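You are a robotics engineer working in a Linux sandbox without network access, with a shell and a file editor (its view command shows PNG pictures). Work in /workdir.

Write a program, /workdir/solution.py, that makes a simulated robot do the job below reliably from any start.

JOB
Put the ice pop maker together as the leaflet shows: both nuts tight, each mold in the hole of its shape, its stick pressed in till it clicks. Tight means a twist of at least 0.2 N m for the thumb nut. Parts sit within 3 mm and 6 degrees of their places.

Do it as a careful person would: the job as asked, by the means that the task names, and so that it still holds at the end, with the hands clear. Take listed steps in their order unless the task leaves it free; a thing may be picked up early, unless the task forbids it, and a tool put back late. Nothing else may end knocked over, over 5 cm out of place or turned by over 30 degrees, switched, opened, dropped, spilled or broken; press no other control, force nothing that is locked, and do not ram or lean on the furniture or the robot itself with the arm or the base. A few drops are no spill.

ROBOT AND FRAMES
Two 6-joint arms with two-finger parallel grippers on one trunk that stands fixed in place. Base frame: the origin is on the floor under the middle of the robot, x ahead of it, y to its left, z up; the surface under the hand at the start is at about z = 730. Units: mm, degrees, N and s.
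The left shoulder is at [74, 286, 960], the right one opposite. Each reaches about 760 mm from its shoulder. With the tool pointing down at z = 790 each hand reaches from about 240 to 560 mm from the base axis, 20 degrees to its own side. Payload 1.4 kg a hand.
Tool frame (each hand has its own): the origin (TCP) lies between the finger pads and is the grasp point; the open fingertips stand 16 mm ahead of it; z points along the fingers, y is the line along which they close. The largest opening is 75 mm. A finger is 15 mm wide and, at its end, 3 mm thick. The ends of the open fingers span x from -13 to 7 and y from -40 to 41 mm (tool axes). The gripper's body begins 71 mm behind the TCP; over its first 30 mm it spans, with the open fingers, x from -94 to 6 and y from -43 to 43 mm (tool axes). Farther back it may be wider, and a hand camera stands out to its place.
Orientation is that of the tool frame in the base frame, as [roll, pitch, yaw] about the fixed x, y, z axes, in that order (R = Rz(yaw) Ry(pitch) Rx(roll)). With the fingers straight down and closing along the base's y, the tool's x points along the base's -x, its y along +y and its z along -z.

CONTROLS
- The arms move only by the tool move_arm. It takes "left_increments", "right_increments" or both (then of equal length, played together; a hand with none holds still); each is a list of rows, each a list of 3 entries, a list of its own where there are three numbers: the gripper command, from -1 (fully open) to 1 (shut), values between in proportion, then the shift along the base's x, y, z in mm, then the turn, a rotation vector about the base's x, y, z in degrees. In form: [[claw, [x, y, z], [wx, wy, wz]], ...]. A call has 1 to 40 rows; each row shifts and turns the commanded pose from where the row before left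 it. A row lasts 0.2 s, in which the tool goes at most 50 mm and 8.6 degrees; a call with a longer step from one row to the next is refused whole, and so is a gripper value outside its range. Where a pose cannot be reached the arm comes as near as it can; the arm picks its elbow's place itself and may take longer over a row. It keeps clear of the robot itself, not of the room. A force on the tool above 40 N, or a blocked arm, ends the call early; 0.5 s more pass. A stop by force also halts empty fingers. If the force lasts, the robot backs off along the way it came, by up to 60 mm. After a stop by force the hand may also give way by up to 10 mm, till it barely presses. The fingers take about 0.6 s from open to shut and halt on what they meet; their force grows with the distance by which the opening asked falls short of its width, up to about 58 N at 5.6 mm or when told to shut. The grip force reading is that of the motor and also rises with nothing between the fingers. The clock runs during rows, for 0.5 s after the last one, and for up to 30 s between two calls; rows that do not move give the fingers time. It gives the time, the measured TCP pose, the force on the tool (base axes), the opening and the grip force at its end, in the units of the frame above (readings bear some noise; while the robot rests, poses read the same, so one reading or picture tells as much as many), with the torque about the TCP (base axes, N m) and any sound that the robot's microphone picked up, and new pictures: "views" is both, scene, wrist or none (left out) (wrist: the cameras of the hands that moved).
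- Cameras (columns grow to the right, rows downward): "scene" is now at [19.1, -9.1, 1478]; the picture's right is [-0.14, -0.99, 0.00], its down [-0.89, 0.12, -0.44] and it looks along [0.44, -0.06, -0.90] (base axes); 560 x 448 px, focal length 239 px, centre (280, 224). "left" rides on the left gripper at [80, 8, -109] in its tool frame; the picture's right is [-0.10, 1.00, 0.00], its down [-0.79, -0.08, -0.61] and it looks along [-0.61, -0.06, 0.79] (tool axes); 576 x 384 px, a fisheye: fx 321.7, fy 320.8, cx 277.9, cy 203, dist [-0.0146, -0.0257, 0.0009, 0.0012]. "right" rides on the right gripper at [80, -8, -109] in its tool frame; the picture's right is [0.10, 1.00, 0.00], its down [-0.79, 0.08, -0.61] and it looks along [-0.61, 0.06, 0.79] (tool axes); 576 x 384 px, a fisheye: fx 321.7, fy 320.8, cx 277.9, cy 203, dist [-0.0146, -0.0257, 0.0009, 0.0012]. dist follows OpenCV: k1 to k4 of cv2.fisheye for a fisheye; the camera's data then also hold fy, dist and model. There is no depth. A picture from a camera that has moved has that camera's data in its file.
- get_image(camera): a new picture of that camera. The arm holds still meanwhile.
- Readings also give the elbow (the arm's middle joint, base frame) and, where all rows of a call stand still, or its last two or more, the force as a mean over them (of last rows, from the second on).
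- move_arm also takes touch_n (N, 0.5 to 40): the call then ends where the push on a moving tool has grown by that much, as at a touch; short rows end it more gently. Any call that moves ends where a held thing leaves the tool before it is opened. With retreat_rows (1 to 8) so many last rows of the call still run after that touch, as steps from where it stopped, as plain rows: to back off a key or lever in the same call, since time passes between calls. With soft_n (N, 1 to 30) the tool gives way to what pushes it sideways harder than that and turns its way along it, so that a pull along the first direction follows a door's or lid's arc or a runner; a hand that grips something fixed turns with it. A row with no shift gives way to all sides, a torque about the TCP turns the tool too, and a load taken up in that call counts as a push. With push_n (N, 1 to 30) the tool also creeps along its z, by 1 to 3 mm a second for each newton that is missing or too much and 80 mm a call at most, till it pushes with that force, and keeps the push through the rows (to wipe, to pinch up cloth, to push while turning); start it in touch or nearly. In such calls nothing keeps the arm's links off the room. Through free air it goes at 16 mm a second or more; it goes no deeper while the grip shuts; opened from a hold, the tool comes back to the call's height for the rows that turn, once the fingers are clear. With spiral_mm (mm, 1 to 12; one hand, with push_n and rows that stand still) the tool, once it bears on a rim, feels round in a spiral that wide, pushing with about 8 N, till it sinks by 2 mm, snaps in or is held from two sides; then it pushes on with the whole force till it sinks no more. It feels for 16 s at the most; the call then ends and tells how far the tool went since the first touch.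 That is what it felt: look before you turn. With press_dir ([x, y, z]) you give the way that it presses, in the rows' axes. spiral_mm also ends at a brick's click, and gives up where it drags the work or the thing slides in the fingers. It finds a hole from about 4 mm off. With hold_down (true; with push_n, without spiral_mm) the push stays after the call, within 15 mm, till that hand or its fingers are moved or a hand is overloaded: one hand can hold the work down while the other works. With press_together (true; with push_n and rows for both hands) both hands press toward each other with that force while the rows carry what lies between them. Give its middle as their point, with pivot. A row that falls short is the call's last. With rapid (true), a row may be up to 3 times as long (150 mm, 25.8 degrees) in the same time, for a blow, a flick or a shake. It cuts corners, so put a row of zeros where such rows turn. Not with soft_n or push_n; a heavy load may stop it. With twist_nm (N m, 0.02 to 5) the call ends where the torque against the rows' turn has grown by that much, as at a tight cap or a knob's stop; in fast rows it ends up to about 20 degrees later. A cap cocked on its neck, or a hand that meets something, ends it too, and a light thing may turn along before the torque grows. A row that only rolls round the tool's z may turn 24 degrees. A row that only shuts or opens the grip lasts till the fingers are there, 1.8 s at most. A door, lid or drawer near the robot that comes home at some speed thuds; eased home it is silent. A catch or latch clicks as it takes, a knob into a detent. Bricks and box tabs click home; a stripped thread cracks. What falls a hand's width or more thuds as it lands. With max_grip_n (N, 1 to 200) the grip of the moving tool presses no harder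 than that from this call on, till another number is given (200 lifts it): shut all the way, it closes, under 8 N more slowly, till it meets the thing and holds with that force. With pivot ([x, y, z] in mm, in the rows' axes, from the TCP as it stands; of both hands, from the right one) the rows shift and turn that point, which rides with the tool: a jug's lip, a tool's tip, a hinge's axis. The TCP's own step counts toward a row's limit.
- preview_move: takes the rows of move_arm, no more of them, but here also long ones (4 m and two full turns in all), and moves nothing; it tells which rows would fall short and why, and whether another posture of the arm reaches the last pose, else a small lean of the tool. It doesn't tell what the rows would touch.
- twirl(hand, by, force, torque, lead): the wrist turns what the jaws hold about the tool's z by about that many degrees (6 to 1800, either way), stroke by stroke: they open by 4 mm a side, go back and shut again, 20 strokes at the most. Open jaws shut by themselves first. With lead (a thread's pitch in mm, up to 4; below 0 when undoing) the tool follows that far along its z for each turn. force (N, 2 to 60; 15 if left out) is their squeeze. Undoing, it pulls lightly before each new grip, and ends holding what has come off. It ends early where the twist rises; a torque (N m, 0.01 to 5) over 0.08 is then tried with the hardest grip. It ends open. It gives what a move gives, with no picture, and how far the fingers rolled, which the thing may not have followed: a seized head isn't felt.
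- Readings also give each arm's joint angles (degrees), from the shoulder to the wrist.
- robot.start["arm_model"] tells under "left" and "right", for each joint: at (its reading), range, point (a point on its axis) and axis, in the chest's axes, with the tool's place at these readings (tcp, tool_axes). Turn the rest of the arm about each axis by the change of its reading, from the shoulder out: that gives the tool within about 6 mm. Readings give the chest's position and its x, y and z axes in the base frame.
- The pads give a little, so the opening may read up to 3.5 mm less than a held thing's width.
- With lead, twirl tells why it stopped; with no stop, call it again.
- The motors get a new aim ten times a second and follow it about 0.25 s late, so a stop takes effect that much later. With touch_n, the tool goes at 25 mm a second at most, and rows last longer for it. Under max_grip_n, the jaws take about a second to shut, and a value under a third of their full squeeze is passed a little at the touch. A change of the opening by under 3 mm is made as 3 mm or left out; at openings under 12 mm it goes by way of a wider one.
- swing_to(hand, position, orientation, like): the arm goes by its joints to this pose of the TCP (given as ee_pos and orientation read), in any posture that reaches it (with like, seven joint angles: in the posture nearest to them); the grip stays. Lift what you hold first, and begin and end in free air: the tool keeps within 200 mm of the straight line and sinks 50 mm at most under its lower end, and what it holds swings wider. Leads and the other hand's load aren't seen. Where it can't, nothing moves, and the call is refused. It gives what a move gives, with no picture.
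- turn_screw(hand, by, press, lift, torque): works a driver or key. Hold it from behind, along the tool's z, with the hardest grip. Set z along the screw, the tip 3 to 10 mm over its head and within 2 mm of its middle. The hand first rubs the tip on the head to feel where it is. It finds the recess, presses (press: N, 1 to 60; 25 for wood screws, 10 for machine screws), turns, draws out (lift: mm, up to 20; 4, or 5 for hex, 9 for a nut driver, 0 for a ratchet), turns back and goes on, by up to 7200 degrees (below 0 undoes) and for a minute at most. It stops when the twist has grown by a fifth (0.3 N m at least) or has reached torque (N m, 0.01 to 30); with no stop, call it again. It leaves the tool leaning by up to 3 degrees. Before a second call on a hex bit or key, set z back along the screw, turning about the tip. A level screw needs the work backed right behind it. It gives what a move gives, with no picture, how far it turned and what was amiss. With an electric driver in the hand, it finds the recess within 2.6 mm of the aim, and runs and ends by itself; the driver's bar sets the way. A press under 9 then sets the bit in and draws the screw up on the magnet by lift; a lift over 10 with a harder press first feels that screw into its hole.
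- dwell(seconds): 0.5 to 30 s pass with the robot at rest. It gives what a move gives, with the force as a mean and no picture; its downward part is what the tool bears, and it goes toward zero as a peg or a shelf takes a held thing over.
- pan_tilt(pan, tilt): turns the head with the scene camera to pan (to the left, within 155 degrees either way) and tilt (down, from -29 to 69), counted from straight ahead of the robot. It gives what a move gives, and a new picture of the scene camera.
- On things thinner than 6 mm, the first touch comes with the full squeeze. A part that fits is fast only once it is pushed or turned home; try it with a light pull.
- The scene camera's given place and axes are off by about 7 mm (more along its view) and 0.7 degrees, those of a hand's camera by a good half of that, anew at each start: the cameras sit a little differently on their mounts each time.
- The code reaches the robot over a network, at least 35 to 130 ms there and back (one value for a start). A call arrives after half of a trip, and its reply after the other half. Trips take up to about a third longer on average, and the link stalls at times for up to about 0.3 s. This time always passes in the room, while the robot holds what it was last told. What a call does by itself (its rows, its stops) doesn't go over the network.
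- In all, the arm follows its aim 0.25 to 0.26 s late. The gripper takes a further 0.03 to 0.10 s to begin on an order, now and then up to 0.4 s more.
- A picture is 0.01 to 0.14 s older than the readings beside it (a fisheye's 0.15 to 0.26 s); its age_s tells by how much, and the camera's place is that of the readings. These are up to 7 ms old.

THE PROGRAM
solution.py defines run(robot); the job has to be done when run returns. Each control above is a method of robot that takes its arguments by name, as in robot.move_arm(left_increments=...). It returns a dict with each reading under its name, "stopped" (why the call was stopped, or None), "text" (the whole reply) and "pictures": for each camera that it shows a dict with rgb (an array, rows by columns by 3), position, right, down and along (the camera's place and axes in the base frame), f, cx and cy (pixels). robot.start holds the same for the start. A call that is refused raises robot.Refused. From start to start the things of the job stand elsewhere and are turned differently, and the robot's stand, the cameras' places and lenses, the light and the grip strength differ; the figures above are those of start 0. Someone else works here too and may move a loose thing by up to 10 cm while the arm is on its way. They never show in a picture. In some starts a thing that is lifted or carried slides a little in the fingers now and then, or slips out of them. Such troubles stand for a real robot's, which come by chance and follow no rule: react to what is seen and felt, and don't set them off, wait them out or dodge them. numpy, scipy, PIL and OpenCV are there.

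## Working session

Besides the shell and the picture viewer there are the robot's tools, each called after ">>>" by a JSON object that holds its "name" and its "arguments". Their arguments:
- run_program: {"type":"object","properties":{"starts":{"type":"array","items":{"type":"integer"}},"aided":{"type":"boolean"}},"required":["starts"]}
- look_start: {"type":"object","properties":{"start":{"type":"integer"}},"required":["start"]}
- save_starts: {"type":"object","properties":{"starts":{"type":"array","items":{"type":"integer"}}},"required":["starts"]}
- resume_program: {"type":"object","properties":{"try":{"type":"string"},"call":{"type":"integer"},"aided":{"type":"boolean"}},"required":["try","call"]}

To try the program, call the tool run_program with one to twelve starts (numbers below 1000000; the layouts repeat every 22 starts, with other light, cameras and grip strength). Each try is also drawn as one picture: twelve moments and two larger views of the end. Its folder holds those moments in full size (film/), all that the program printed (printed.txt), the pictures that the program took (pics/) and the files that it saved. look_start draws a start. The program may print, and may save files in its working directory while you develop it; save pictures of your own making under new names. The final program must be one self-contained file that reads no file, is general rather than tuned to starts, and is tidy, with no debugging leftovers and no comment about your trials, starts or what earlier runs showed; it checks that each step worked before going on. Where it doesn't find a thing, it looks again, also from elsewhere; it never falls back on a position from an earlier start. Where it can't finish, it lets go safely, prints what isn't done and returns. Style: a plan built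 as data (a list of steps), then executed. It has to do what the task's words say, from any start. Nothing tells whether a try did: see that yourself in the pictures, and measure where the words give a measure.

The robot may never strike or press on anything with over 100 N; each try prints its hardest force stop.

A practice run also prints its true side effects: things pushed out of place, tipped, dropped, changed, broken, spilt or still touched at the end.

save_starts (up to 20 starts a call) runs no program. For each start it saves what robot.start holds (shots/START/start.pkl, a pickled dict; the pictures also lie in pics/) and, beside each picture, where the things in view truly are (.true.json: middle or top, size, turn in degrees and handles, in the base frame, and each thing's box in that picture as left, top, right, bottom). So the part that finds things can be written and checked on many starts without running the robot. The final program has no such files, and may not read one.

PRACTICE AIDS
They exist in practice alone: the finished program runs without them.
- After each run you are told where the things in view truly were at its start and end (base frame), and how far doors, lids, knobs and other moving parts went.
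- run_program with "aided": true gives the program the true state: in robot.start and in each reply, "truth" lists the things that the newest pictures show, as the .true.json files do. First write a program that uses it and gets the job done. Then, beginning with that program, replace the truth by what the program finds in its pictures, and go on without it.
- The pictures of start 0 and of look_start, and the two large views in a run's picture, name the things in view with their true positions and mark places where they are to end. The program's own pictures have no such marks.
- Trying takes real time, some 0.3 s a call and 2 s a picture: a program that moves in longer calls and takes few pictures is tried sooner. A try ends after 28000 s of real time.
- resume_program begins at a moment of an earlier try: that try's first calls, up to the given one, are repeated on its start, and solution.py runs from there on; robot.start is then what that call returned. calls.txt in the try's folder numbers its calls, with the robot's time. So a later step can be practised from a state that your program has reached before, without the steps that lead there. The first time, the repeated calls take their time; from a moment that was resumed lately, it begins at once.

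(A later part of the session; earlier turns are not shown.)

```bash
cd /workdir; cat > dev/t1.py <<'E'
import pickle,json
for s in (0,22,1,23,20,21):
    d=pickle.load(open(f'shots/{s}/start.pkl','rb'))
    print('---',s,d['left_ee_pos'],d['right_ee_pos'],d['head pan, tilt'],d['pictures']['scene']['position'],d['pictures']['scene']['f'],d['pictures']['left']['f'],d['pictures']['left']['dist'],d['pictures']['right']['f'],d['pictures']['right']['cx'])
    T={}
    for c in ('scene','left','right'):
        for t in json.load(open(f'shots/{s}/pics/000_{c}.true.json'))['things']:
            T[(t['name'],tuple(t['centre']))]=t
    for k in sorted(T):
        t=T[k]
        if 'stick' in t['name'] or 'base' in t['name'] or 'nut' in t['name'] or 'plate' in t['name']: print('  ',t['name'],t['centre'],t['yaw'],t['tilt'])
E
python3 dev/t1.py
cat > dev/kin.py <<'E'
import numpy as np
from scipy.spatial.transform import Rotation as Rot
def rotv(v): return Rot.from_rotvec(np.asarray(v,float),degrees=True).as_matrix()
def vec(R): return Rot.from_matrix(R).as_rotvec(degrees=True)
def rpy(a): return Rot.from_euler('xyz',a,degrees=True).as_matrix()
def Rz(a): return rotv([0,0,a])
def Ry(a): return rotv([0,a,0])
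def Rx(a): return rotv([a,0,0])
def pose(R,p):
    T=np.eye(4);T[:3,:3]=R;T[:3,3]=p;return T
def poe(m,q):
    T=np.eye(4)
    for i in range(7):
        if i==2: continue
        a=np.array(m['axis'][i]);p=np.array(m['point'][i]);R=rotv(a*(q[i]-m['at'][i]))
        T=T@pose(R,p-R@p)
    return T@pose(np.array(m['tool_axes']).T,m['tcp'])
E
cat > dev/t2.py <<'E'
import pickle,sys
sys.path.insert(0,'dev')
from kin import *
np.set_printoptions(precision=2,suppress=True)
for s in (0,1,2,3):
    d=pickle.load(open(f'shots/{s}/start.pkl','rb'))
    for h in ('left','right'):
        m=d['arm_model'][h]
        q0=[0,0,0,90,90,90,0]
        T=np.eye(4);pts=[];ax=[]
        for i in range(7):
            if i==2: continue
            a=np.array(m['axis'][i]);p=np.array(m['point'][i]);R=rotv(a*(q0[i]-m['at'][i]))
            pts.append(T[:3,:3]@p+T[:3,3]);ax.append(T[:3,:3]@a)
            T=T@pose(R,p-R@p)
        T=poe(m,q0)
        print(s,h,np.array(pts).tolist().__repr__()[:0],*[p.round(1) for p in pts],T[:3,3], *[a.round(2) for a in ax] if s==0 else [], T[:3,:3].round(3).tolist() if s==0 else '')
        Tt=pose(rpy(d[h+'_orientation']),d[h+'_ee_pos']);c=d['pictures'][h]
        C=np.linalg.inv(Tt)@pose(np.c_[c['right'],c['down'],c['along']],c['position'])
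        print('   cam',C[:3,3],C[:3,:3].T.round(3).tolist())
E
python3 dev/t2.py
```

```text
--- 0 [267.5, 51.8, 957.6] [289.3, -569.4, 954.6] [-8.0, 63.8] [  19.1   -9.1 1478. ] 238.9 321.7 [-0.0146 -0.0257  0.0009  0.0012] 321.7 277.9
   freezer base [440.0, -65.0, 747.0] -90.0 0
   mold plate [390.0, 310.0, 761.0] 0.0 0
   round pop stick [243.0, -398.0, 761.0] -180.0 116
   round pop stick [397.0, -408.0, 762.0] -39.0 107
   square pop stick [200.0, -249.0, 753.0] 176.0 108
   square pop stick [465.0, -355.0, 800.0] -90.0 0
   thumb nut [247.0, -303.0, 747.0] -158.0 0
   thumb nut [253.0, -460.0, 747.0] -173.0 0
--- 22 [270.9, 39.7, 957.4] [344.7, -193.9, 957.0] [-12.3, 61.4] [  21.4  -14.7 1480.8] 210.7 321.7 [-0.0146 -0.0257  0.0009  0.0012] 321.7 277.9
   freezer base [440.0, -65.0, 747.0] -90.0 0
   mold plate [390.0, 310.0, 761.0] 0.0 0
   round pop stick [243.0, -398.0, 761.0] -180.0 116
   round pop stick [397.0, -408.0, 762.0] -39.0 107
   square pop stick [200.0, -249.0, 753.0] 176.0 108
   square pop stick [465.0, -355.0, 800.0] -90.0 0
   thumb nut [247.0, -303.0, 747.0] -158.0 0
   thumb nut [253.0, -460.0, 747.0] -173.0 0
--- 1 [309.9, 127.2, 996.0] [328.3, -218.9, 956.9] [-1.8, 61.7] [  22.5   -2.2 1480.4] 231.5 321.7 [-0.0146 -0.0257  0.0009  0.0012] 321.7 277.9
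   freezer base [490.0, -65.0, 747.0] -90.0 0
   mold plate [440.0, 310.0, 761.0] 0.0 0
   round pop stick [297.0, -236.0, 762.0] 90.0 119
   round pop stick [365.0, -355.0, 800.0] -90.0 0
   square pop stick [365.0, -280.0, 800.0] -90.0 0
   square pop stick [515.0, -355.0, 800.0] -90.0 0
   thumb nut [282.0, -386.0, 744.0] -65.0 20
   thumb nut [344.0, -421.0, 747.0] 93.0 0
--- 23 [275.9, 442.0, 982.2] [327.1, -220.6, 957.0] [-2.3, 63.3] [  20.4   -2.7 1478.5] 291.0 321.7 [-0.0146 -0.0257  0.0009  0.0012] 321.7 277.9
   freezer base [490.0, -65.0, 747.0] -90.0 0
   mold plate [440.0, 310.0, 761.0] 0.0 0
   round pop stick [297.0, -236.0, 762.0] 90.0 119
   round pop stick [365.0, -355.0, 800.0] -90.0 0
   square pop stick [365.0, -280.0, 800.0] -90.0 0
   square pop stick [515.0, -355.0, 800.0] -90.0 0
   thumb nut [282.0, -386.0, 744.0] -65.0 20
   thumb nut [344.0, -421.0, 747.0] 93.0 0
--- 20 [272.1, 32.7, 957.7] [289.2, -269.4, 956.8] [-14.5, 64.5] [  16.8  -16.3 1477.2] 219.4 321.7 [-0.0146 -0.0257  0.0009  0.0012] 321.7 277.9
   freezer base [390.0, -115.0, 747.0] -90.0 0
   mold plate [340.0, 260.0, 761.0] 0.0 0
   round pop stick [206.0, -355.0, 762.0] 92.0 107
   round pop stick [270.0, -454.0, 762.0] 109.0 107
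   square pop stick [200.0, -438.0, 760.0] -29.0 105
   square pop stick [404.0, -446.0, 760.0] 128.0 105
   thumb nut [211.0, -513.0, 747.0] 74.0 0
   thumb nut [268.0, -534.0, 747.0] -159.0 0
--- 21 [270.4, 42.8, 994.7] [300.5, -253.8, 1029.6] [-13.1, 63.8] [  18.1  -14.9 1478. ] 288.4 321.7 [-0.0146 -0.0257  0.0009  0.0012] 321.7 277.9
   freezer base [440.0, -115.0, 747.0] -90.0 0
   mold plate [390.0, 260.0, 761.0] 0.0 0
   round pop stick [244.0, -427.0, 762.0] 145.0 119
   round pop stick [381.0, -332.0, 800.0] -91.0 0
   square pop stick [306.0, -331.0, 800.0] -91.0 0
   square pop stick [455.0, -409.0, 800.0] -91.0 0
   thumb nut [222.0, -304.0, 743.0] -99.0 87
   thumb nut [276.0, -500.0, 747.0] 83.0 0
0 left  [ 60.  300.  -40.9] [ 80. 300.  -0.] [ 80. 300. 264.] [325. 300. 324.] [364.4 300.  250. ] [325.  300.  214.7] [281.   300.02  83.75] [ 0.  0. -1.] [0. 1. 0.] [ 0.  1. -0.] [ 0.  1. -0.] [ 1. -0.  0.] [ 0. -0.  1.] [[-1.0, 0.0, -0.0], [0.0, 1.0, 0.0], [-0.0, 0.0, -1.0]]
   cam [  80.22    8.57 -108.74] [[-0.098, 0.995, -0.0], [-0.786, -0.077, -0.613], [-0.61, -0.06, 0.79]]
0 right  [  60.  -300.   -40.9] [  79.9 -300.     0. ] [  80.  -300.   264.1] [ 324.9 -300.   324.1] [ 364.5 -300.   250. ] [ 325.  -300.   214.8] [ 280.94 -299.95   83.72] [0. 0. 1.] [0. 1. 0.] [0. 1. 0.] [0. 1. 0.] [-1.  0. -0.] [ 0.  0. -1.] [[-1.0, 0.0, 0.0], [0.0, 1.0, 0.0], [-0.0, 0.0, -1.0]]
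   cam [  79.67   -9.07 -109.51] [[0.097, 0.995, -0.001], [-0.787, 0.077, -0.613], [-0.61, 0.06, 0.79]]
1 left  [ 60.  300.  -40.9] [ 80. 300.   0.] [ 80.  299.9 264. ] [325. 300. 324.] [364.4 300.  250. ] [325.  300.  214.7] [281.01 299.98  83.76] 
   cam [  79.52    8.08 -109.35] [[-0.098, 0.995, 0.0], [-0.787, -0.078, -0.612], [-0.609, -0.06, 0.791]]
1 right  [  60.  -300.   -40.9] [  80. -300.    0.] [  80. -300.  264.] [ 325. -300.  324.] [ 364.5 -300.   250.1] [ 325.  -300.   214.7] [ 281.04 -300.03   83.7 ] 
   cam [  80.92   -7.53 -109.22] [[0.097, 0.995, 0.0], [-0.788, 0.077, -0.611], [-0.608, 0.059, 0.792]]
2 left  [ 60.  300.  -40.9] [ 80.  299.9   0. ] [ 80. 300. 264.] [325. 300. 324.] [364.5 300.  250. ] [325.  300.  214.7] [281.01 299.99  83.69] 
   cam [  79.9     8.59 -108.96] [[-0.098, 0.995, 0.0], [-0.787, -0.077, -0.612], [-0.609, -0.06, 0.791]]
2 right  [  60.  -300.   -40.9] [  80.  -299.9    0. ] [  80.  -299.9  264. ] [ 325. -300.  324.] [ 364.5 -300.   250. ] [ 325.  -300.   214.7] [ 280.99 -300.03   83.75] 
   cam [  80.7    -8.83 -109.15] [[0.097, 0.995, -0.001], [-0.787, 0.076, -0.612], [-0.609, 0.06, 0.791]]
3 left  [ 60.  300.  -40.9] [ 80. 300.  -0.] [ 80. 300. 264.] [325.1 300.  323.9] [364.5 300.  250. ] [325.1 300.  214.6] [281.03 299.91  83.66] 
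   cam [  80.01    8.27 -109.09] [[-0.097, 0.995, -0.0], [-0.788, -0.077, -0.611], [-0.608, -0.059, 0.792]]
3 right  [  60.  -300.   -40.9] [  80.  -299.9    0. ] [  80. -300.  264.] [ 325.1 -300.   324. ] [ 364.5 -300.   250. ] [ 325.  -300.   214.7] [ 280.98 -299.99   83.65] 
   cam [  80.26   -8.91 -109.31] [[0.098, 0.995, 0.0], [-0.787, 0.077, -0.612], [-0.609, 0.06, 0.791]]
```

```bash
cd /workdir; cat > dev/xlib.py <<'E'
import numpy as np, pickle, time, math
from scipy.spatial.transform import Rotation as Rot
np.set_printoptions(precision=2,suppress=True,linewidth=160)
def rotv(v): return Rot.from_rotvec(np.asarray(v,float),degrees=True).as_matrix()
def vec(R): return Rot.from_matrix(R).as_rotvec(degrees=True)
def rpy(a): return Rot.from_euler('xyz',a,degrees=True).as_matrix()
def Rz(a):
    c,s=math.cos(math.radians(a)),math.sin(math.radians(a));return np.array([[c,-s,0],[s,c,0],[0,0,1.]])
def Ry(a):
    c,s=math.cos(math.radians(a)),math.sin(math.radians(a));return np.array([[c,0,s],[0,1.,0],[-s,0,c]])
def Rx(a):
    c,s=math.cos(math.radians(a)),math.sin(math.radians(a));return np.array([[1.,0,0],[0,c,-s],[0,s,c]])
def pose(R=np.eye(3),p=(0,0,0)):
    T=np.eye(4);T[:3,:3]=R;T[:3,3]=p;return T
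inv=np.linalg.inv
DOWN=np.diag([-1.,1,-1])
SG={'left':-1,'right':1}
LIM=np.array([[-148,173],[-88,118],[2,175],[-88,88],[2,178],[-118,118.]])
def fk(h,q):
    s=SG[h]
    T=pose(Rz(s*q[0]),(60,-300*s,960))@pose(Ry(q[1]),(20,0,0))@pose(Ry(q[2]-90),(0,0,264))@pose(Ry(q[3]-90),(245,0,60))
    return T@pose(Rx(-s*(q[4]-90))@Rz(-s*q[5]),(0,0,-74))@pose(DOWN,(-44,0,-166.3))
def ik(h,T,margin=2):
    s=SG[h];R=T[:3,:3]
    W=T[:3,3]-R@(44,0,166.3)-(60,-300*s,960)
    a1=math.degrees(math.atan2(W[1],W[0]))
    M=Rz(-a1)@R@DOWN
    ph,a5,a6=Rot.from_matrix(M).as_euler('YXZ',degrees=True)
    P=Rz(-a1)@W+Ry(ph)@(0,0,74.)-(20,0,0)
    d=math.hypot(P[0],P[2]);L1,L2=264,math.hypot(245,60)
    c=(d*d-L1*L1-L2*L2)/(2*L1*L2)
    if abs(c)>0.995: return None
    e=math.acos(c)
    j2=math.degrees(math.atan2(P[0],P[2])-math.atan2(L2*math.sin(e),L1+L2*math.cos(e)))
    j3=math.degrees(e+math.atan2(60,245))
    q=np.array([s*a1,j2,j3,ph+180-j2-j3,90-s*a5,-s*a6])
    if (q<LIM[:,0]+margin).any() or (q>LIM[:,1]-margin).any(): return None
    return q
def cam_pose(c): return pose(np.c_[c['right'],c['down'],c['along']],c['position'])
class X:
    def __init__(s,robot):
        s.r=robot;s.log=[];s.last=robot.start;s.log.append(('start',{},robot.start))
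        s.cmd={h:s.T(h) for h in SG};s.claw={h:1-2*robot.start[h+'_gripper_width']/75 for h in SG}
        for h in SG: s.claw[h]=float(np.clip(s.claw[h],-1,1))
    def T(s,h): return pose(rpy(s.last[h+'_orientation']),s.last[h+'_ee_pos'])
    def q(s,h): return np.delete(s.last[h+'_joint angles'],2)
    def call(s,name,**k):
        o=getattr(s.r,name)(**k);s.log.append((name,dict(k,cmd={h:s.cmd[h].copy() for h in SG}),o))
        if 'left_ee_pos' in o: s.last=o
        if o.get('stopped'): print('STOPPED',name,o['stopped'])
        return o
    def rows(s,h,Ts,**k):
        rows=[]
        for T in Ts:
            rows.append([s.claw[h],(T[:3,3]-s.cmd[h][:3,3]).tolist(),vec(T[:3,:3]@s.cmd[h][:3,:3].T).tolist()]);s.cmd[h]=T.copy()
        for i in range(0,len(rows),40):
            o=s.call('move_arm',**{h+'_increments':rows[i:i+40]},**k)
            if o['stopped']: break
        return o
    def line(s,h,T,mm=30,deg=6,hold=0,**k):
        A=s.cmd[h];w=vec(T[:3,:3]@A[:3,:3].T);d=T[:3,3]-A[:3,3]
        n=max(1,int(np.ceil(max(np.linalg.norm(d)/mm,np.linalg.norm(w)/deg))))
        return s.rows(h,[pose(rotv(w*i/n)@A[:3,:3],A[:3,3]+d*i/n) for i in range(1,n+1)]+[T]*hold,**k)
    def joint(s,h,T,hold=2,**k):
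        q0=ik(h,s.cmd[h],-5);q1=ik(h,T)
        if q1 is None: print('unreachable',h,T[:3,3]);return None
        n=1
        while True:
            Ts=[fk(h,q0+(q1-q0)*i/n) for i in range(n+1)]
            if all(np.linalg.norm(a[:3,3]-b[:3,3])<40 and np.linalg.norm(vec(a[:3,:3]@b[:3,:3].T))<7.5 for a,b in zip(Ts,Ts[1:])): break
            n+=1
        return s.rows(h,Ts[1:]+[T]*hold,**k)
    def grip(s,h,w,n=4,**k):
        s.claw[h]=float(np.clip(1-2*w/75,-1,1));return s.rows(h,[s.cmd[h]]*n,**k)
    def rep(s,h,tag=''):
        T=s.T(h);o=s.last
        print(tag,h,'t',o['time'],'pos',T[:3,3],'err',T[:3,3]-s.cmd[h][:3,3],vec(T[:3,:3]@s.cmd[h][:3,:3].T),'F',o[h+'_wrist_force'],o[h+'_torque'],'w',o[h+'_gripper_width'],o[h+'_grip_force'])
    def save(s,name='log.pkl'): pickle.dump(s.log,open(name,'wb'))
def tool_R(az,tilt=0,side=0,roll=0):
    return Rz(az)@Ry(-tilt)@Rx(side)@Rz(roll)@DOWN
def view_T(target,dist,R,ang=20):
    d=R@np.array([-math.sin(math.radians(ang)),0,math.cos(math.radians(ang))])
    return pose(R,np.array(target)-d*dist-R@(80,0,-109))
E
cat > dev/e1.py <<'E'
def run(robot):
    x=X(robot)
    import os
    print(os.getcwd(),os.cpu_count(),[a for a in dir(robot) if a[0]!='_'])
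    x.joint('left',pose(tool_R(20),(330,380,1000)));x.rep('left');print(x.last['text'])
    x.joint('right',pose(tool_R(-30),(300,-520,1000)));x.rep('right')
    x.call('get_image',camera='scene');print(x.log[-1][2].keys(),x.log[-1][2]['text'])
    def v(h,t,d,az,tilt=0,side=0,roll=0,ang=18):
        T=view_T(t,d,tool_R(az,tilt,side,roll),ang)
        if x.joint(h,T,views='wrist') is not None: x.rep(h,f'{len(x.log)-1} view {t} {az} {tilt} {side}')
    L,R='left','right'
    v(L,(390,310,755),300,0);v(L,(390,310,755),230,0,15);v(L,(390,170,800),260,-20);v(L,(300,170,820),190,-20,10);v(L,(390,170,820),190,-20,10);v(L,(480,170,820),200,-20,20)
    v(L,(390,310,755),260,0,40);v(L,(300,170,790),230,-20,40)
    v(L,(440,-65,745),330,-40,10);v(L,(440,55,745),200,-30,10);v(L,(440,55,745),200,-40,35)
    v(L,(590,0,850),260,-20,45);v(L,(590,-70,850),260,-30,45);v(L,(590,0,790),240,-20,35)
    x.joint('left',pose(tool_R(20),(330,380,1000)))
    v(R,(390,-350,780),340,0);v(R,(250,-400,750),220,0);v(R,(220,-270,750),220,10);v(R,(390,-420,780),230,0,10);v(R,(465,-320,830),200,0,20)
    v(R,(390,-430,770),230,0,10,-35);v(R,(390,-430,770),230,0,10,35,0);v(R,(420,-450,800),200,-20,30)
    v(R,(440,-185,745),210,20,10);v(R,(440,-65,745),330,35,10);v(R,(590,-140,850),260,20,45);v(R,(590,-140,790),240,20,35)
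    v(R,(390,-260,770),280,0,10,-45)
    x.save()
E
cat dev/xlib.py dev/e1.py > solution.py; python3 -c "
import sys;sys.path.insert(0,'dev')
from xlib import *
d=pickle.load(open('shots/0/start.pkl','rb'))
for h in SG:
    q=np.delete(d[h+'_joint angles'],2);T=fk(h,q);print(T[:3,3],d[h+'_ee_pos'],ik(h,T),q)
"
```

```text
[267.69  51.98 957.36] [267.5, 51.8, 957.6] [44.4 17.8 89.1 72.9 89.6 44.3] [44.4 17.8 89.1 72.9 89.6 44.3]
[ 289.24 -569.4   954.9 ] [289.3, -569.4, 954.6] [-44.3  24.6  80.3  74.7  90.7 -44.2] [-44.3  24.6  80.3  74.7  90.7 -44.2]
```

>>> {"name": "run_program", "arguments": {"starts": [0], "aided": true}}

```text
start 0: the program ran to its end; ended at 58 s after 30 calls; force stops 0; side effects: none; picture: runs/004_start0/film.png
truly, at the start (base frame, mm): freezer base middle [440.0, -65.0, 747.0], turned -90.0 degrees; end stand middle [390.0, -450.0, 782.0], turned -90.0 degrees; end stand middle [485.0, -450.0, 782.0], turned -90.0 degrees; mold plate middle [390.0, 310.0, 761.0], turned 0.0 degrees; round mold middle [300.0, 200.0, 782.0], turned 0.0 degrees; round mold middle [300.0, 138.0, 782.0], turned 0.0 degrees; square mold middle [390.0, 200.0, 782.0], turned 0.0 degrees; square mold middle [390.0, 138.0, 782.0], turned 0.0 degrees; flat mold middle [480.0, 200.0, 782.0], turned 0.0 degrees; flat mold middle [480.0, 138.0, 782.0], turned 0.0 degrees; thumb nut middle [253.0, -460.0, 747.0], turned -173.0 degrees; thumb nut middle [247.0, -303.0, 747.0], turned -158.0 degrees; round pop stick middle [397.0, -408.0, 762.0], turned -39.0 degrees; round pop stick middle [243.0, -398.0, 761.0], turned -180.0 degrees; square pop stick middle [465.0, -355.0, 800.0], turned -90.0 degrees; square pop stick middle [200.0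, -249.0, 753.0], turned 176.0 degrees
truly, at the end (base frame, mm): freezer base middle [439.0, -63.0, 747.0], turned -90.0 degrees; end stand middle [401.0, -427.0, 782.0], turned -86.0 degrees; end stand middle [495.0, -420.0, 782.0], turned -86.0 degrees; mold plate middle [390.0, 310.0, 761.0], turned 0.0 degrees; round mold middle [300.0, 200.0, 782.0], turned 0.0 degrees; round mold middle [300.0, 138.0, 782.0], turned 0.0 degrees; square mold middle [390.0, 200.0, 782.0], turned 0.0 degrees; square mold middle [390.0, 138.0, 782.0], turned 0.0 degrees; flat mold middle [480.0, 200.0, 782.0], turned 0.0 degrees; flat mold middle [480.0, 138.0, 782.0], turned 0.0 degrees; thumb nut middle [247.0, -292.0, 747.0], turned -154.0 degrees; round pop stick middle [405.0, -385.0, 762.0], turned -35.0 degrees; round pop stick middle [242.0, -395.0, 754.0], turned -178.0 degrees; square pop stick middle [469.0, -327.0, 800.0], turned -87.0 degrees; square pop stick middle [200.0, -249.0, 753.0], turned 176.0 degrees; flat pop stick middle [464.0, -254.0, 800.0], turned -88.0 degrees
20 45 0 left t 26.5 pos [510.8  48.8 941.2] err [12.91 15.28 -6.33] [-0.44  0.25  2.51] F [-1.3, -0.2, 0.4] [0.01, -0.04, -0.02] w 75.0 0.0
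16 view (590, -70, 850) -30 45 0 left t 27.9 pos [517.7  -6.5 945.7] err [12.59 14.49 -1.83] [-0.47  0.02  3.27] F [-2.1, 1.3, -1.6] [-0.03, -0.01, 0.02] w 75.0 0.0
17 view (590, 0, 790) -20 35 0 left t 29.2 pos [541.1  33.8 889.4] err [10.88 12.04 -1.63] [-0.02 -0.31  2.56] F [-1.5, 1.1, -0.7] [-0.01, -0.02, -0.01] w 75.0 0.0
19 view (390, -350, 780) 0 0 0 right t 34.7 pos [ 364.  -349.7  992.5] err [-0.93  0.3  -1.86] [ 0.3  0.2 -0. ] F [1.7, 0.1, 1.1] [0.0, 0.01, 0.01] w 75.0 0.0
20 view (250, -400, 750) 0 0 0 right t 36.7 pos [ 261.4 -397.8  850.9] err [-0.62  2.2   0.67] [ 0.1  0.3 -0. ] F [2.0, -0.8, 0.2] [0.01, 0.04, -0.02] w 75.0 0.1
21 view (220, -270, 750) 10 0 0 right t 38.5 pos [ 233.  -268.3  851.5] err [ 1.17 -0.39  1.27] [ 0.15  0.33 -0.2 ] F [1.6, 0.1, -0.7] [0.02, -0.03, 0.02] w 75.0 0.1
22 view (390, -420, 780) 0 10 0 right t 40.6 pos [ 379.3 -419.9  891.7] err [-0.43  0.1   2.07] [-0.2  -0.2  -0.14] F [-1.6, 0.8, -0.9] [-0.01, -0.02, -0.07] w 75.0 0.0
23 view (465, -320, 830) 0 20 0 right t 42.4 pos [ 451.3 -319.4  915.2] err [-3.02  0.6   2.66] [0.28 0.2  0.3 ] F [-0.5, -0.7, 0.5] [0.06, -0.02, 0.03] w 75.0 0.1
24 view (390, -430, 770) 0 10 -35 right t 44.4 pos [ 385.2 -367.6  862.9] err [ 2.02 -0.55  2.82] [ 0.39 -0.2   0.07] F [0.1, -0.7, 0.5] [0.02, 0.07, 0.07] w 75.0 0.0
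25 view (390, -430, 770) 0 10 35 right t 47.7 pos [ 382.5 -495.1  861.5] err [-0.68 -2.15  1.42] [-0.69  0.   -0.12] F [-0.9, 1.9, 0.6] [-0.01, 0.0, 0.0] w 75.0 0.2
26 view (420, -450, 800) -20 30 0 right t 50.3 pos [ 397.4 -442.7  878.7] err [ 0.75 -1.2  -0.73] [0.38 0.29 0.45] F [1.2, -0.5, -0.6] [0.02, 0.0, 0.02] w 75.0 0.1
27 view (440, -185, 745) 20 10 0 right t 52.6 pos [ 443.7 -208.4  844.4] err [  4.52 -23.1    7.43] [-5.37 -1.39 -1.65] F [-1.3, -3.6, 2.6] [-0.2, -0.06, -0.08] w 75.0 0.0
28 view (440, -65, 745) 35 10 0 right t 54.4 pos [394.5 -99.2 940.4] err [ 1.37 -1.38 -2.52] [-0.97  0.18 -0.22] F [-0.4, -0.1, -0.7] [-0.01, -0.02, 0.0] w 75.0 0.0
29 view (590, -140, 850) 20 45 0 right t 56.6 pos [ 498.1 -172.1  945.2] err [ 0.21  1.42 -2.33] [-0.3   0.21  0.09] F [3.2, 2.0, 0.6] [-0.02, 0.03, -0.03] w 75.0 0.2
30 view (590, -140, 790) 20 35 0 right t 57.9 pos [ 529.8 -162.3  892.1] err [-0.42 -0.54  1.07] [ 0.36 -0.51  0.02] F [-2.5, -0.3, -0.2] [0.0, -0.03, 0.0] w 75.0 0.0
unreachable right [ 364.26 -148.78  878.4 ]
```

```bash
cd /workdir; ls runs/004_start0 runs/004_start0/pics | head -90 | tr '\n' ' '; head -c 5500 runs/004_start0/printed.txt; head -c 1200 runs/004_start0/calls.txt
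```

```text
runs/004_start0: calls.txt film film.png log.pkl pics printed.txt solution.py  runs/004_start0/pics: 000_left.json 000_left.png 000_right.json 000_right.png 000_scene.json 000_scene.png 003_scene.json 003_scene.png 004_left.json 004_left.png 005_left.json 005_left.png 006_left.json 006_left.png 008_left.json 008_left.png 009_left.json 009_left.png 010_left.json 010_left.png 011_left.json 011_left.png 013_left.json 013_left.png 014_left.json 014_left.png 015_left.json 015_left.png 017_left.json 017_left.png 018_left.json 018_left.png 019_left.json 019_left.png 020_left.json 020_left.png 023_right.json 023_right.png 025_right.json 025_right.png 026_right.json 026_right.png 027_right.json 027_right.png 029_right.json 029_right.png 030_right.json 030_right.png 031_right.json 031_right.png 033_right.json 033_right.png 034_right.json 034_right.png 035_right.json 035_right.png 037_right.json 037_right.png 038_right.json 038_right.png /workdir/runs/004_start0 2 ['Refused', 'start']
 left t 3.0 pos [330.6 379.5 996.9] err [ 0.6 -0.5 -3.1] [ 0.31  0.32 -0.1 ] F [0.0, 0.1, -0.4] [0.0, 0.0, 0.0] w 75.0 0.1
time: 3.0
left_ee_pos: [330.6, 379.5, 996.9]
left_orientation: [179.6, -0.2, -160.1]
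left_wrist_force: [0.0, 0.1, -0.4]
left_mean force: [-1.1, -0.24, -1.11]
left_torque: [0.0, 0.0, 0.0]
left_gripper_width: 75.0
left_grip_force: 0.1
left_joint angles: [-16.7, 12.2, 0.0, 87.2, 80.8, 90.4, 3.3]
left_elbow: [133.1, 321.8, 1218.1]
right_ee_pos: [289.4, -569.3, 954.6]
right_orientation: [-179.2, -0.2, 179.9]
right_wrist_force: [-0.7, -0.1, 0.1]
right_mean force: [-0.02, 0.04, -0.19]
right_torque: [0.01, 0.02, -0.04]
right_gripper_width: 75.0
right_grip_force: 0.0
right_joint angles: [-44.3, 24.6, 0.0, 80.3, 74.7, 90.7, -44.2]
right_elbow: [152.8, -390.8, 1199.9]
left joints allow a turn about the tool's z of: [130.0, -120.0]
chest position: [0.1, -0.1, 960.0]
chest axes: [[1.0, 0.0, 0.0], [0.0, 1.0, 0.0], [0.0, 0.0, 1.0]]
head pan, tilt: [-8.0, 63.8]
 right t 4.7 pos [ 299.  -521.2  997.3] err [-1.  -1.2 -2.7] [0.08 0.53 0.1 ] F [0.1, 0.5, -0.9] [-0.02, -0.02, 0.03] w 75.0 0.0
dict_keys(['stopped', 'text', 'taken', 'truth', 'pictures']) taken
4 view (390, 310, 755) 0 0 0 left t 6.3 pos [377.1 308.3 932.8] err [-0.19 -1.7   1.48] [-0.1  0.1  0.3] F [-4.0, 0.1, -2.0] [0.02, -0.03, 0.02] w 75.0 0.0
5 view (390, 310, 755) 0 15 0 left t 7.9 pos [370.5 309.3 862.7] err [ 0.28 -0.7  -0.61] [0.1  0.3  0.13] F [1.5, -0.7, 0.4] [0.0, 0.03, -0.01] w 75.0 0.2
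6 view (390, 170, 800) -20 0 0 left t 9.8 pos [389.3 170.9 939. ] err [-0.38  0.78  0.73] [-0.2  -0.25 -0.2 ] F [-2.0, 0.4, -0.7] [-0.04, -0.03, -0.04] w 75.0 0.1
7 view (300, 170, 820) -20 10 0 left t 11.4 pos [309.7 166.6 894.5] err [ 1.7  -0.49  0.19] [-0.12  0.26 -0.13] F [1.7, 0.5, -0.2] [0.0, 0.02, -0.01] w 75.0 0.0
8 view (390, 170, 820) -20 10 0 left t 13.0 pos [397.4 166.9 893.6] err [-0.6  -0.19 -0.71] [-0.04 -0.41 -0.08] F [-1.3, 0.9, 0.2] [0.0, -0.02, 0.01] w 75.0 0.1
9 view (480, 170, 820) -20 20 0 left t 14.3 pos [467.8 174.  902.8] err [-2.17  0.35  0.26] [0.42 0.06 0.24] F [-1.8, 0.5, -0.3] [-0.01, 0.01, 0.05] w 75.0 0.0
10 view (390, 310, 755) 0 40 0 left t 16.7 pos [299.2 311.7 861.3] err [-1.65  1.7   0.6 ] [0.23 0.4  0.09] F [1.1, 0.0, -0.1] [0.03, 0.04, 0.03] w 75.0 0.0
11 view (300, 170, 790) -20 40 0 left t 18.0 pos [253.6 204.5 878.4] err [13.46 12.71 -1.41] [-0.14 -0.17  3.04] F [1.3, 1.6, 0.2] [-0.04, 0.04, -0.04] w 75.0 0.2
12 view (440, -65, 745) -40 10 0 left t 21.2 pos [410.2 -13.7 942. ] err [14.03 14.52 -0.92] [ 1.32 -1.18  3.11] F [-1.7, 1.4, -1.2] [0.01, 0.01, 0.0] w 75.0 0.0
13 view (440, 55, 745) -30 10 0 left t 23.0 pos [459.   67.4 821.1] err [15.69 14.31 -7.04] [ 1.71 -0.37  2.59] F [1.6, -1.2, -0.6] [-0.01, -0.03, 0.01] w 75.0 0.2
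14 view (440, 55, 745) -40 35 0 left t 24.7 pos [429.3  88.3 815.7] err [13.56 12.94 -6.26] [0.82 0.24 3.04] F [0.9, -1.0, -0.4] [-0.01, 0.02, 0.04] w 75.0 0.0
15 view (590, 0, 850) -20 45 0 left t 26.5 pos [510.8  48.8 941.2] err [12.91 15.28 -6.33] [-0.44  0.25  2.51] F [-1.3, -0.2, 0.4] [0.01, -0.04, -0.02] w 75.0 0.0
16 view (590, -70, 850) -30 45 0 left t 27.9 pos [517.7  -6.5 945.7] err [12.59 14.49 -1.83] [-0.47  0.02  3.27] F [-2.1, 1.3, -1.6] [-0.03, -0.01, 0.02] w 75.0 0.0
17 view (590, 0, 790) -20 35 0 left t 29.2 pos [541.1  33.8 889.4] err [10.88 12.04 -1.63] [-0.02 -0.31  2.56] F [-1.5, 1.1, -0.7] [-0.01, -0.02, -0.01] w 75.0 0.0
19 view (390, -350, 780) 0 0 0 right t 34.7 pos [ 364.  -349.7  992.5] err [-0.93  0.3  -1.86] [ 0.3  0.2 -0. ] F [1.7, 0.1, 1.1] [0.0, 0.01, 0.01] w 75.0 0.0
20 view (250, -400, 750) 0 0 0 right t 36.7 pos [ 261.4 -397.8  850.9] err [-0.62  2.2   0.67] [ 0.1  0.3 -0. ] F [2.0, -0.8, 0.2] [0.01, 0.04, -0.02] w 75.0 0.1
21 view (220, -270, 750) 10 0 0 right t 38.5 pos [ 233.  -268.3  851.5] err [ 1.17 -0.39  1.27] [ 0.15  0.33 -0.2 ] F [1.6, 0.1, -0.7] [0.02, -0.03, 0.02] w 75.0 0.1
22 view (390, -420, 780) 0 10 0 right t 40.6 pos [ 379.3 -419.9  891.7] err [-0.43  0.1   2.07] [-0.2  -0.2  -0.14] F [-1.6, 0.8, -0.9] [-0.01, -0.02, -0.07] w 75.0 0.0
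23 view (465, -320, 830) 0 20 0 right t 42.4 pos [ 451.3 -319.4  915.2] err [-3.02  0.6   2.66] [0.28 0.2  0.3 ] F [-0.5, -0.7, 0.5] [0.06, -0.02, 0.03] w 75.0 0.1
24 view (390, -430, 770) 0 10 -35 right t 44.4 pos [ 385.2 -367.6  862.9] err [ 2.02 -0.55  2.82] [ 0.39 -0.2   0.07] F [0.1, -0.7, 0.5] [0.02, 0.07, 0.07] w 75.0 0.0
25 view (390, -430, 770) 0 10 35 right t 47.7 pos [ 382.5 -495.1  861.5] err [-0.68 -2.15  1.42] [-0.69  0.   -0.12] F [-0.9, 1.9, 0.6] [-0.01, 0.0, 0.0] w 75.0 0.2
26 view (420, -450, 800) -20 30 0 right t 50.3 pos [ 397.4 -442.7  878.7] err [ 0.75 -1.2  -0.73] [0.38 0.29 0.45] F [1.2, -0.5, -0.6] [0.02, 0.0, 0.02] w 75.0 0.1
27 view (440, -185, 745) 20 10 0 right t 52.6 pos [ 443.7 -208.4  844.4] err [  4.52 -23.1    7.43] [-5.37 -1.39 -1.65] F [-1.3, -3.6, 2.6] [-0.2, -0.06, -0.08] w 75.0 0.0
28 view (440, -65, 745) 35 10 0 right t 54.4 pos [394.5 -99.2 940.4] err [ 1.37 -1.38 -2.52] [-0.97  0.18 -0.22] F [-0.4, -0.1, -0.7] [-0.01, -0.02, 0.0] w 75.0 0.0
29 view (590, -140, 850) 20 45 0 right t 56.6 pos [ 498.1 -172.1  945.2] err [ 0.21  1.42 -2.33] [-0.3   0.21  0.09] F [3.2, 2.0, 0.6] [-0.02, 0.03, -0.03] w 75.0 0.2
30 view (590, -140, 790) 20 35 0 right t 57.9 pos [ 529.8 -162.3  892.1] err [-0.42 -0.54  1.07] [ 0.36 -0.51  0.02] F [-2.5, -0.3, -0.2] [0.0, -0.03, 0.0] w 75.0 0.0
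unreachable right [ 364.26 -148.781 3.0 s move_arm
2 4.7 s move_arm
3 4.8 s get_image
4 6.3 s move_arm
5 7.9 s move_arm
6 9.8 s move_arm
7 11.4 s move_arm
8 13.0 s move_arm
9 14.3 s move_arm
10 16.7 s move_arm
11 18.0 s move_arm
12 21.2 s move_arm
13 23.0 s move_arm
14 24.7 s move_arm
15 26.5 s move_arm
16 27.9 s move_arm
17 29.2 s move_arm
18 32.8 s move_arm
19 34.7 s move_arm
20 36.7 s move_arm
21 38.5 s move_arm
22 40.6 s move_arm
23 42.4 s move_arm
24 44.4 s move_arm
25 47.7 s move_arm
26 50.3 s move_arm
27 52.6 s move_arm
28 54.4 s move_arm
29 56.6 s move_arm
30 57.9 s move_arm
```

View /workdir/runs/004_start0/film.png

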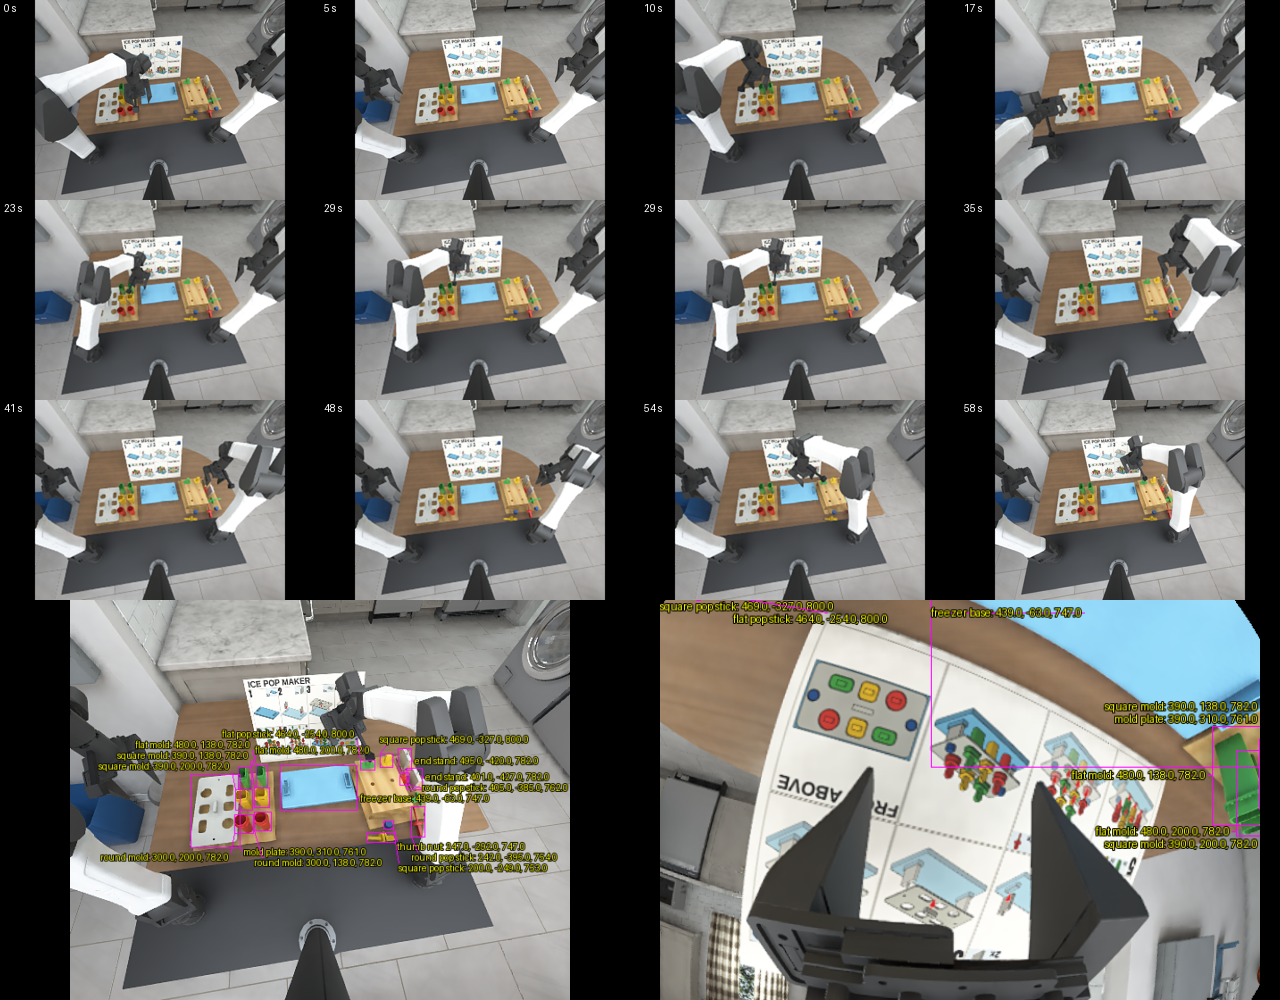

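```bash
cd /workdir; cat > dev/show.py <<'E'
import pickle,cv2,numpy as np,sys
def pics(run):
    L=pickle.load(open(f'{run}/log.pkl','rb'));return L
if __name__=='__main__':
    L=pics(sys.argv[1]);out=sys.argv[2];sc=float(sys.argv[3]);ims=[]
    for a in sys.argv[4:]:
        i,_,c=a.partition(':');P=L[int(i)][2]['pictures'];c=c or list(P)[0]
        im=P[c]['rgb'][...,::-1]
        if c!='scene': im=im[::-1,::-1]
        else: im=cv2.resize(im,(576,384))
        im=cv2.resize(im,None,fx=sc,fy=sc,interpolation=cv2.INTER_CUBIC).copy();cv2.putText(im,a,(5,25),0,.8,(0,255,255),2);ims.append(im)
    n=2 if sc>1 else 3
    while len(ims)%n: ims.append(ims[0]*0)
    cv2.imwrite(out,np.vstack([np.hstack(ims[i:i+n]) for i in range(0,len(ims),n)]))
E
python3 dev/show.py runs/004_start0 v/a.png 1.4 15 16 17 29;python3 dev/show.py runs/004_start0 v/b.png 1.4 5 7 8 9 10 11; python3 -c "
import pickle
L=pickle.load(open('runs/004_start0/log.pkl','rb'))
t=L[11][2]['text'];print(t[:300]);print(t[-500:]); print([k for k in L[11][2]]);print(L[27][2]['text'][-400:])"
```

```text
time: 18.0
left_ee_pos: [253.6, 204.5, 878.4]
left_orientation: [-179.9, 40.2, 163.1]
left_wrist_force: [1.3, 1.6, 0.2]
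left_torque: [-0.04, 0.04, -0.04]
left_gripper_width: 75.0
left_grip_force: 0.2
left_joint angles: [31.0, -38.4, 0.0, 159.6, 19.4, 98.9, 10.8]
left_elbow: [-63.0, 373.9, 1167.0]
le
3.0 degrees)
right_ee_pos: [299.4, -521.1, 998.0]
right_orientation: [-179.8, -0.4, 150.2]
right_wrist_force: [0.2, -0.6, -0.2]
right_torque: [0.01, 0.0, 0.02]
right_gripper_width: 75.0
right_grip_force: 0.0
right_joint angles: [-41.1, 22.3, 0.0, 73.7, 84.3, 90.3, -11.2]
right_elbow: [151.1, -379.0, 1204.0]
left joints allow a turn about the tool's z of: [110.0, -110.0]
chest position: [0.1, -0.1, 960.0]
chest axes: [[1.0, 0.0, 0.0], [0.0, 1.0, 0.0], [0.0, 0.0, 1.0]]
head pan, tilt: [-8.0, 63.8]
['stopped', 'text', 'time', 'left_ee_pos', 'left_orientation', 'left_wrist_force', 'left_torque', 'left_gripper_width', 'left_grip_force', 'left_joint angles', 'left_elbow', 'left hand out of reach, approached as far as the arm can', 'right_ee_pos', 'right_orientation', 'right_wrist_force', 'right_torque', 'right_gripper_width', 'right_grip_force', 'right_joint angles', 'right_elbow', "left joints allow a turn about the tool's z of", 'chest position', 'chest axes', 'head pan, tilt', 'truth', 'pictures']
-2.66, -4.9, 2.64]
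right_torque: [-0.2, -0.06, -0.08]
right_gripper_width: 75.0
right_grip_force: 0.0
right_joint angles: [15.9, 32.7, 0.0, 93.0, 44.4, 95.1, -3.3]
right_elbow: [216.0, -254.8, 1182.1]
right joints allow a turn about the tool's z of: [120.0, -120.0]
chest position: [0.1, -0.1, 960.0]
chest axes: [[1.0, 0.0, 0.0001], [0.0, 1.0, 0.0], [-0.0001, 0.0, 1.0]]
head pan, tilt: [-8.0, 63.8]
```

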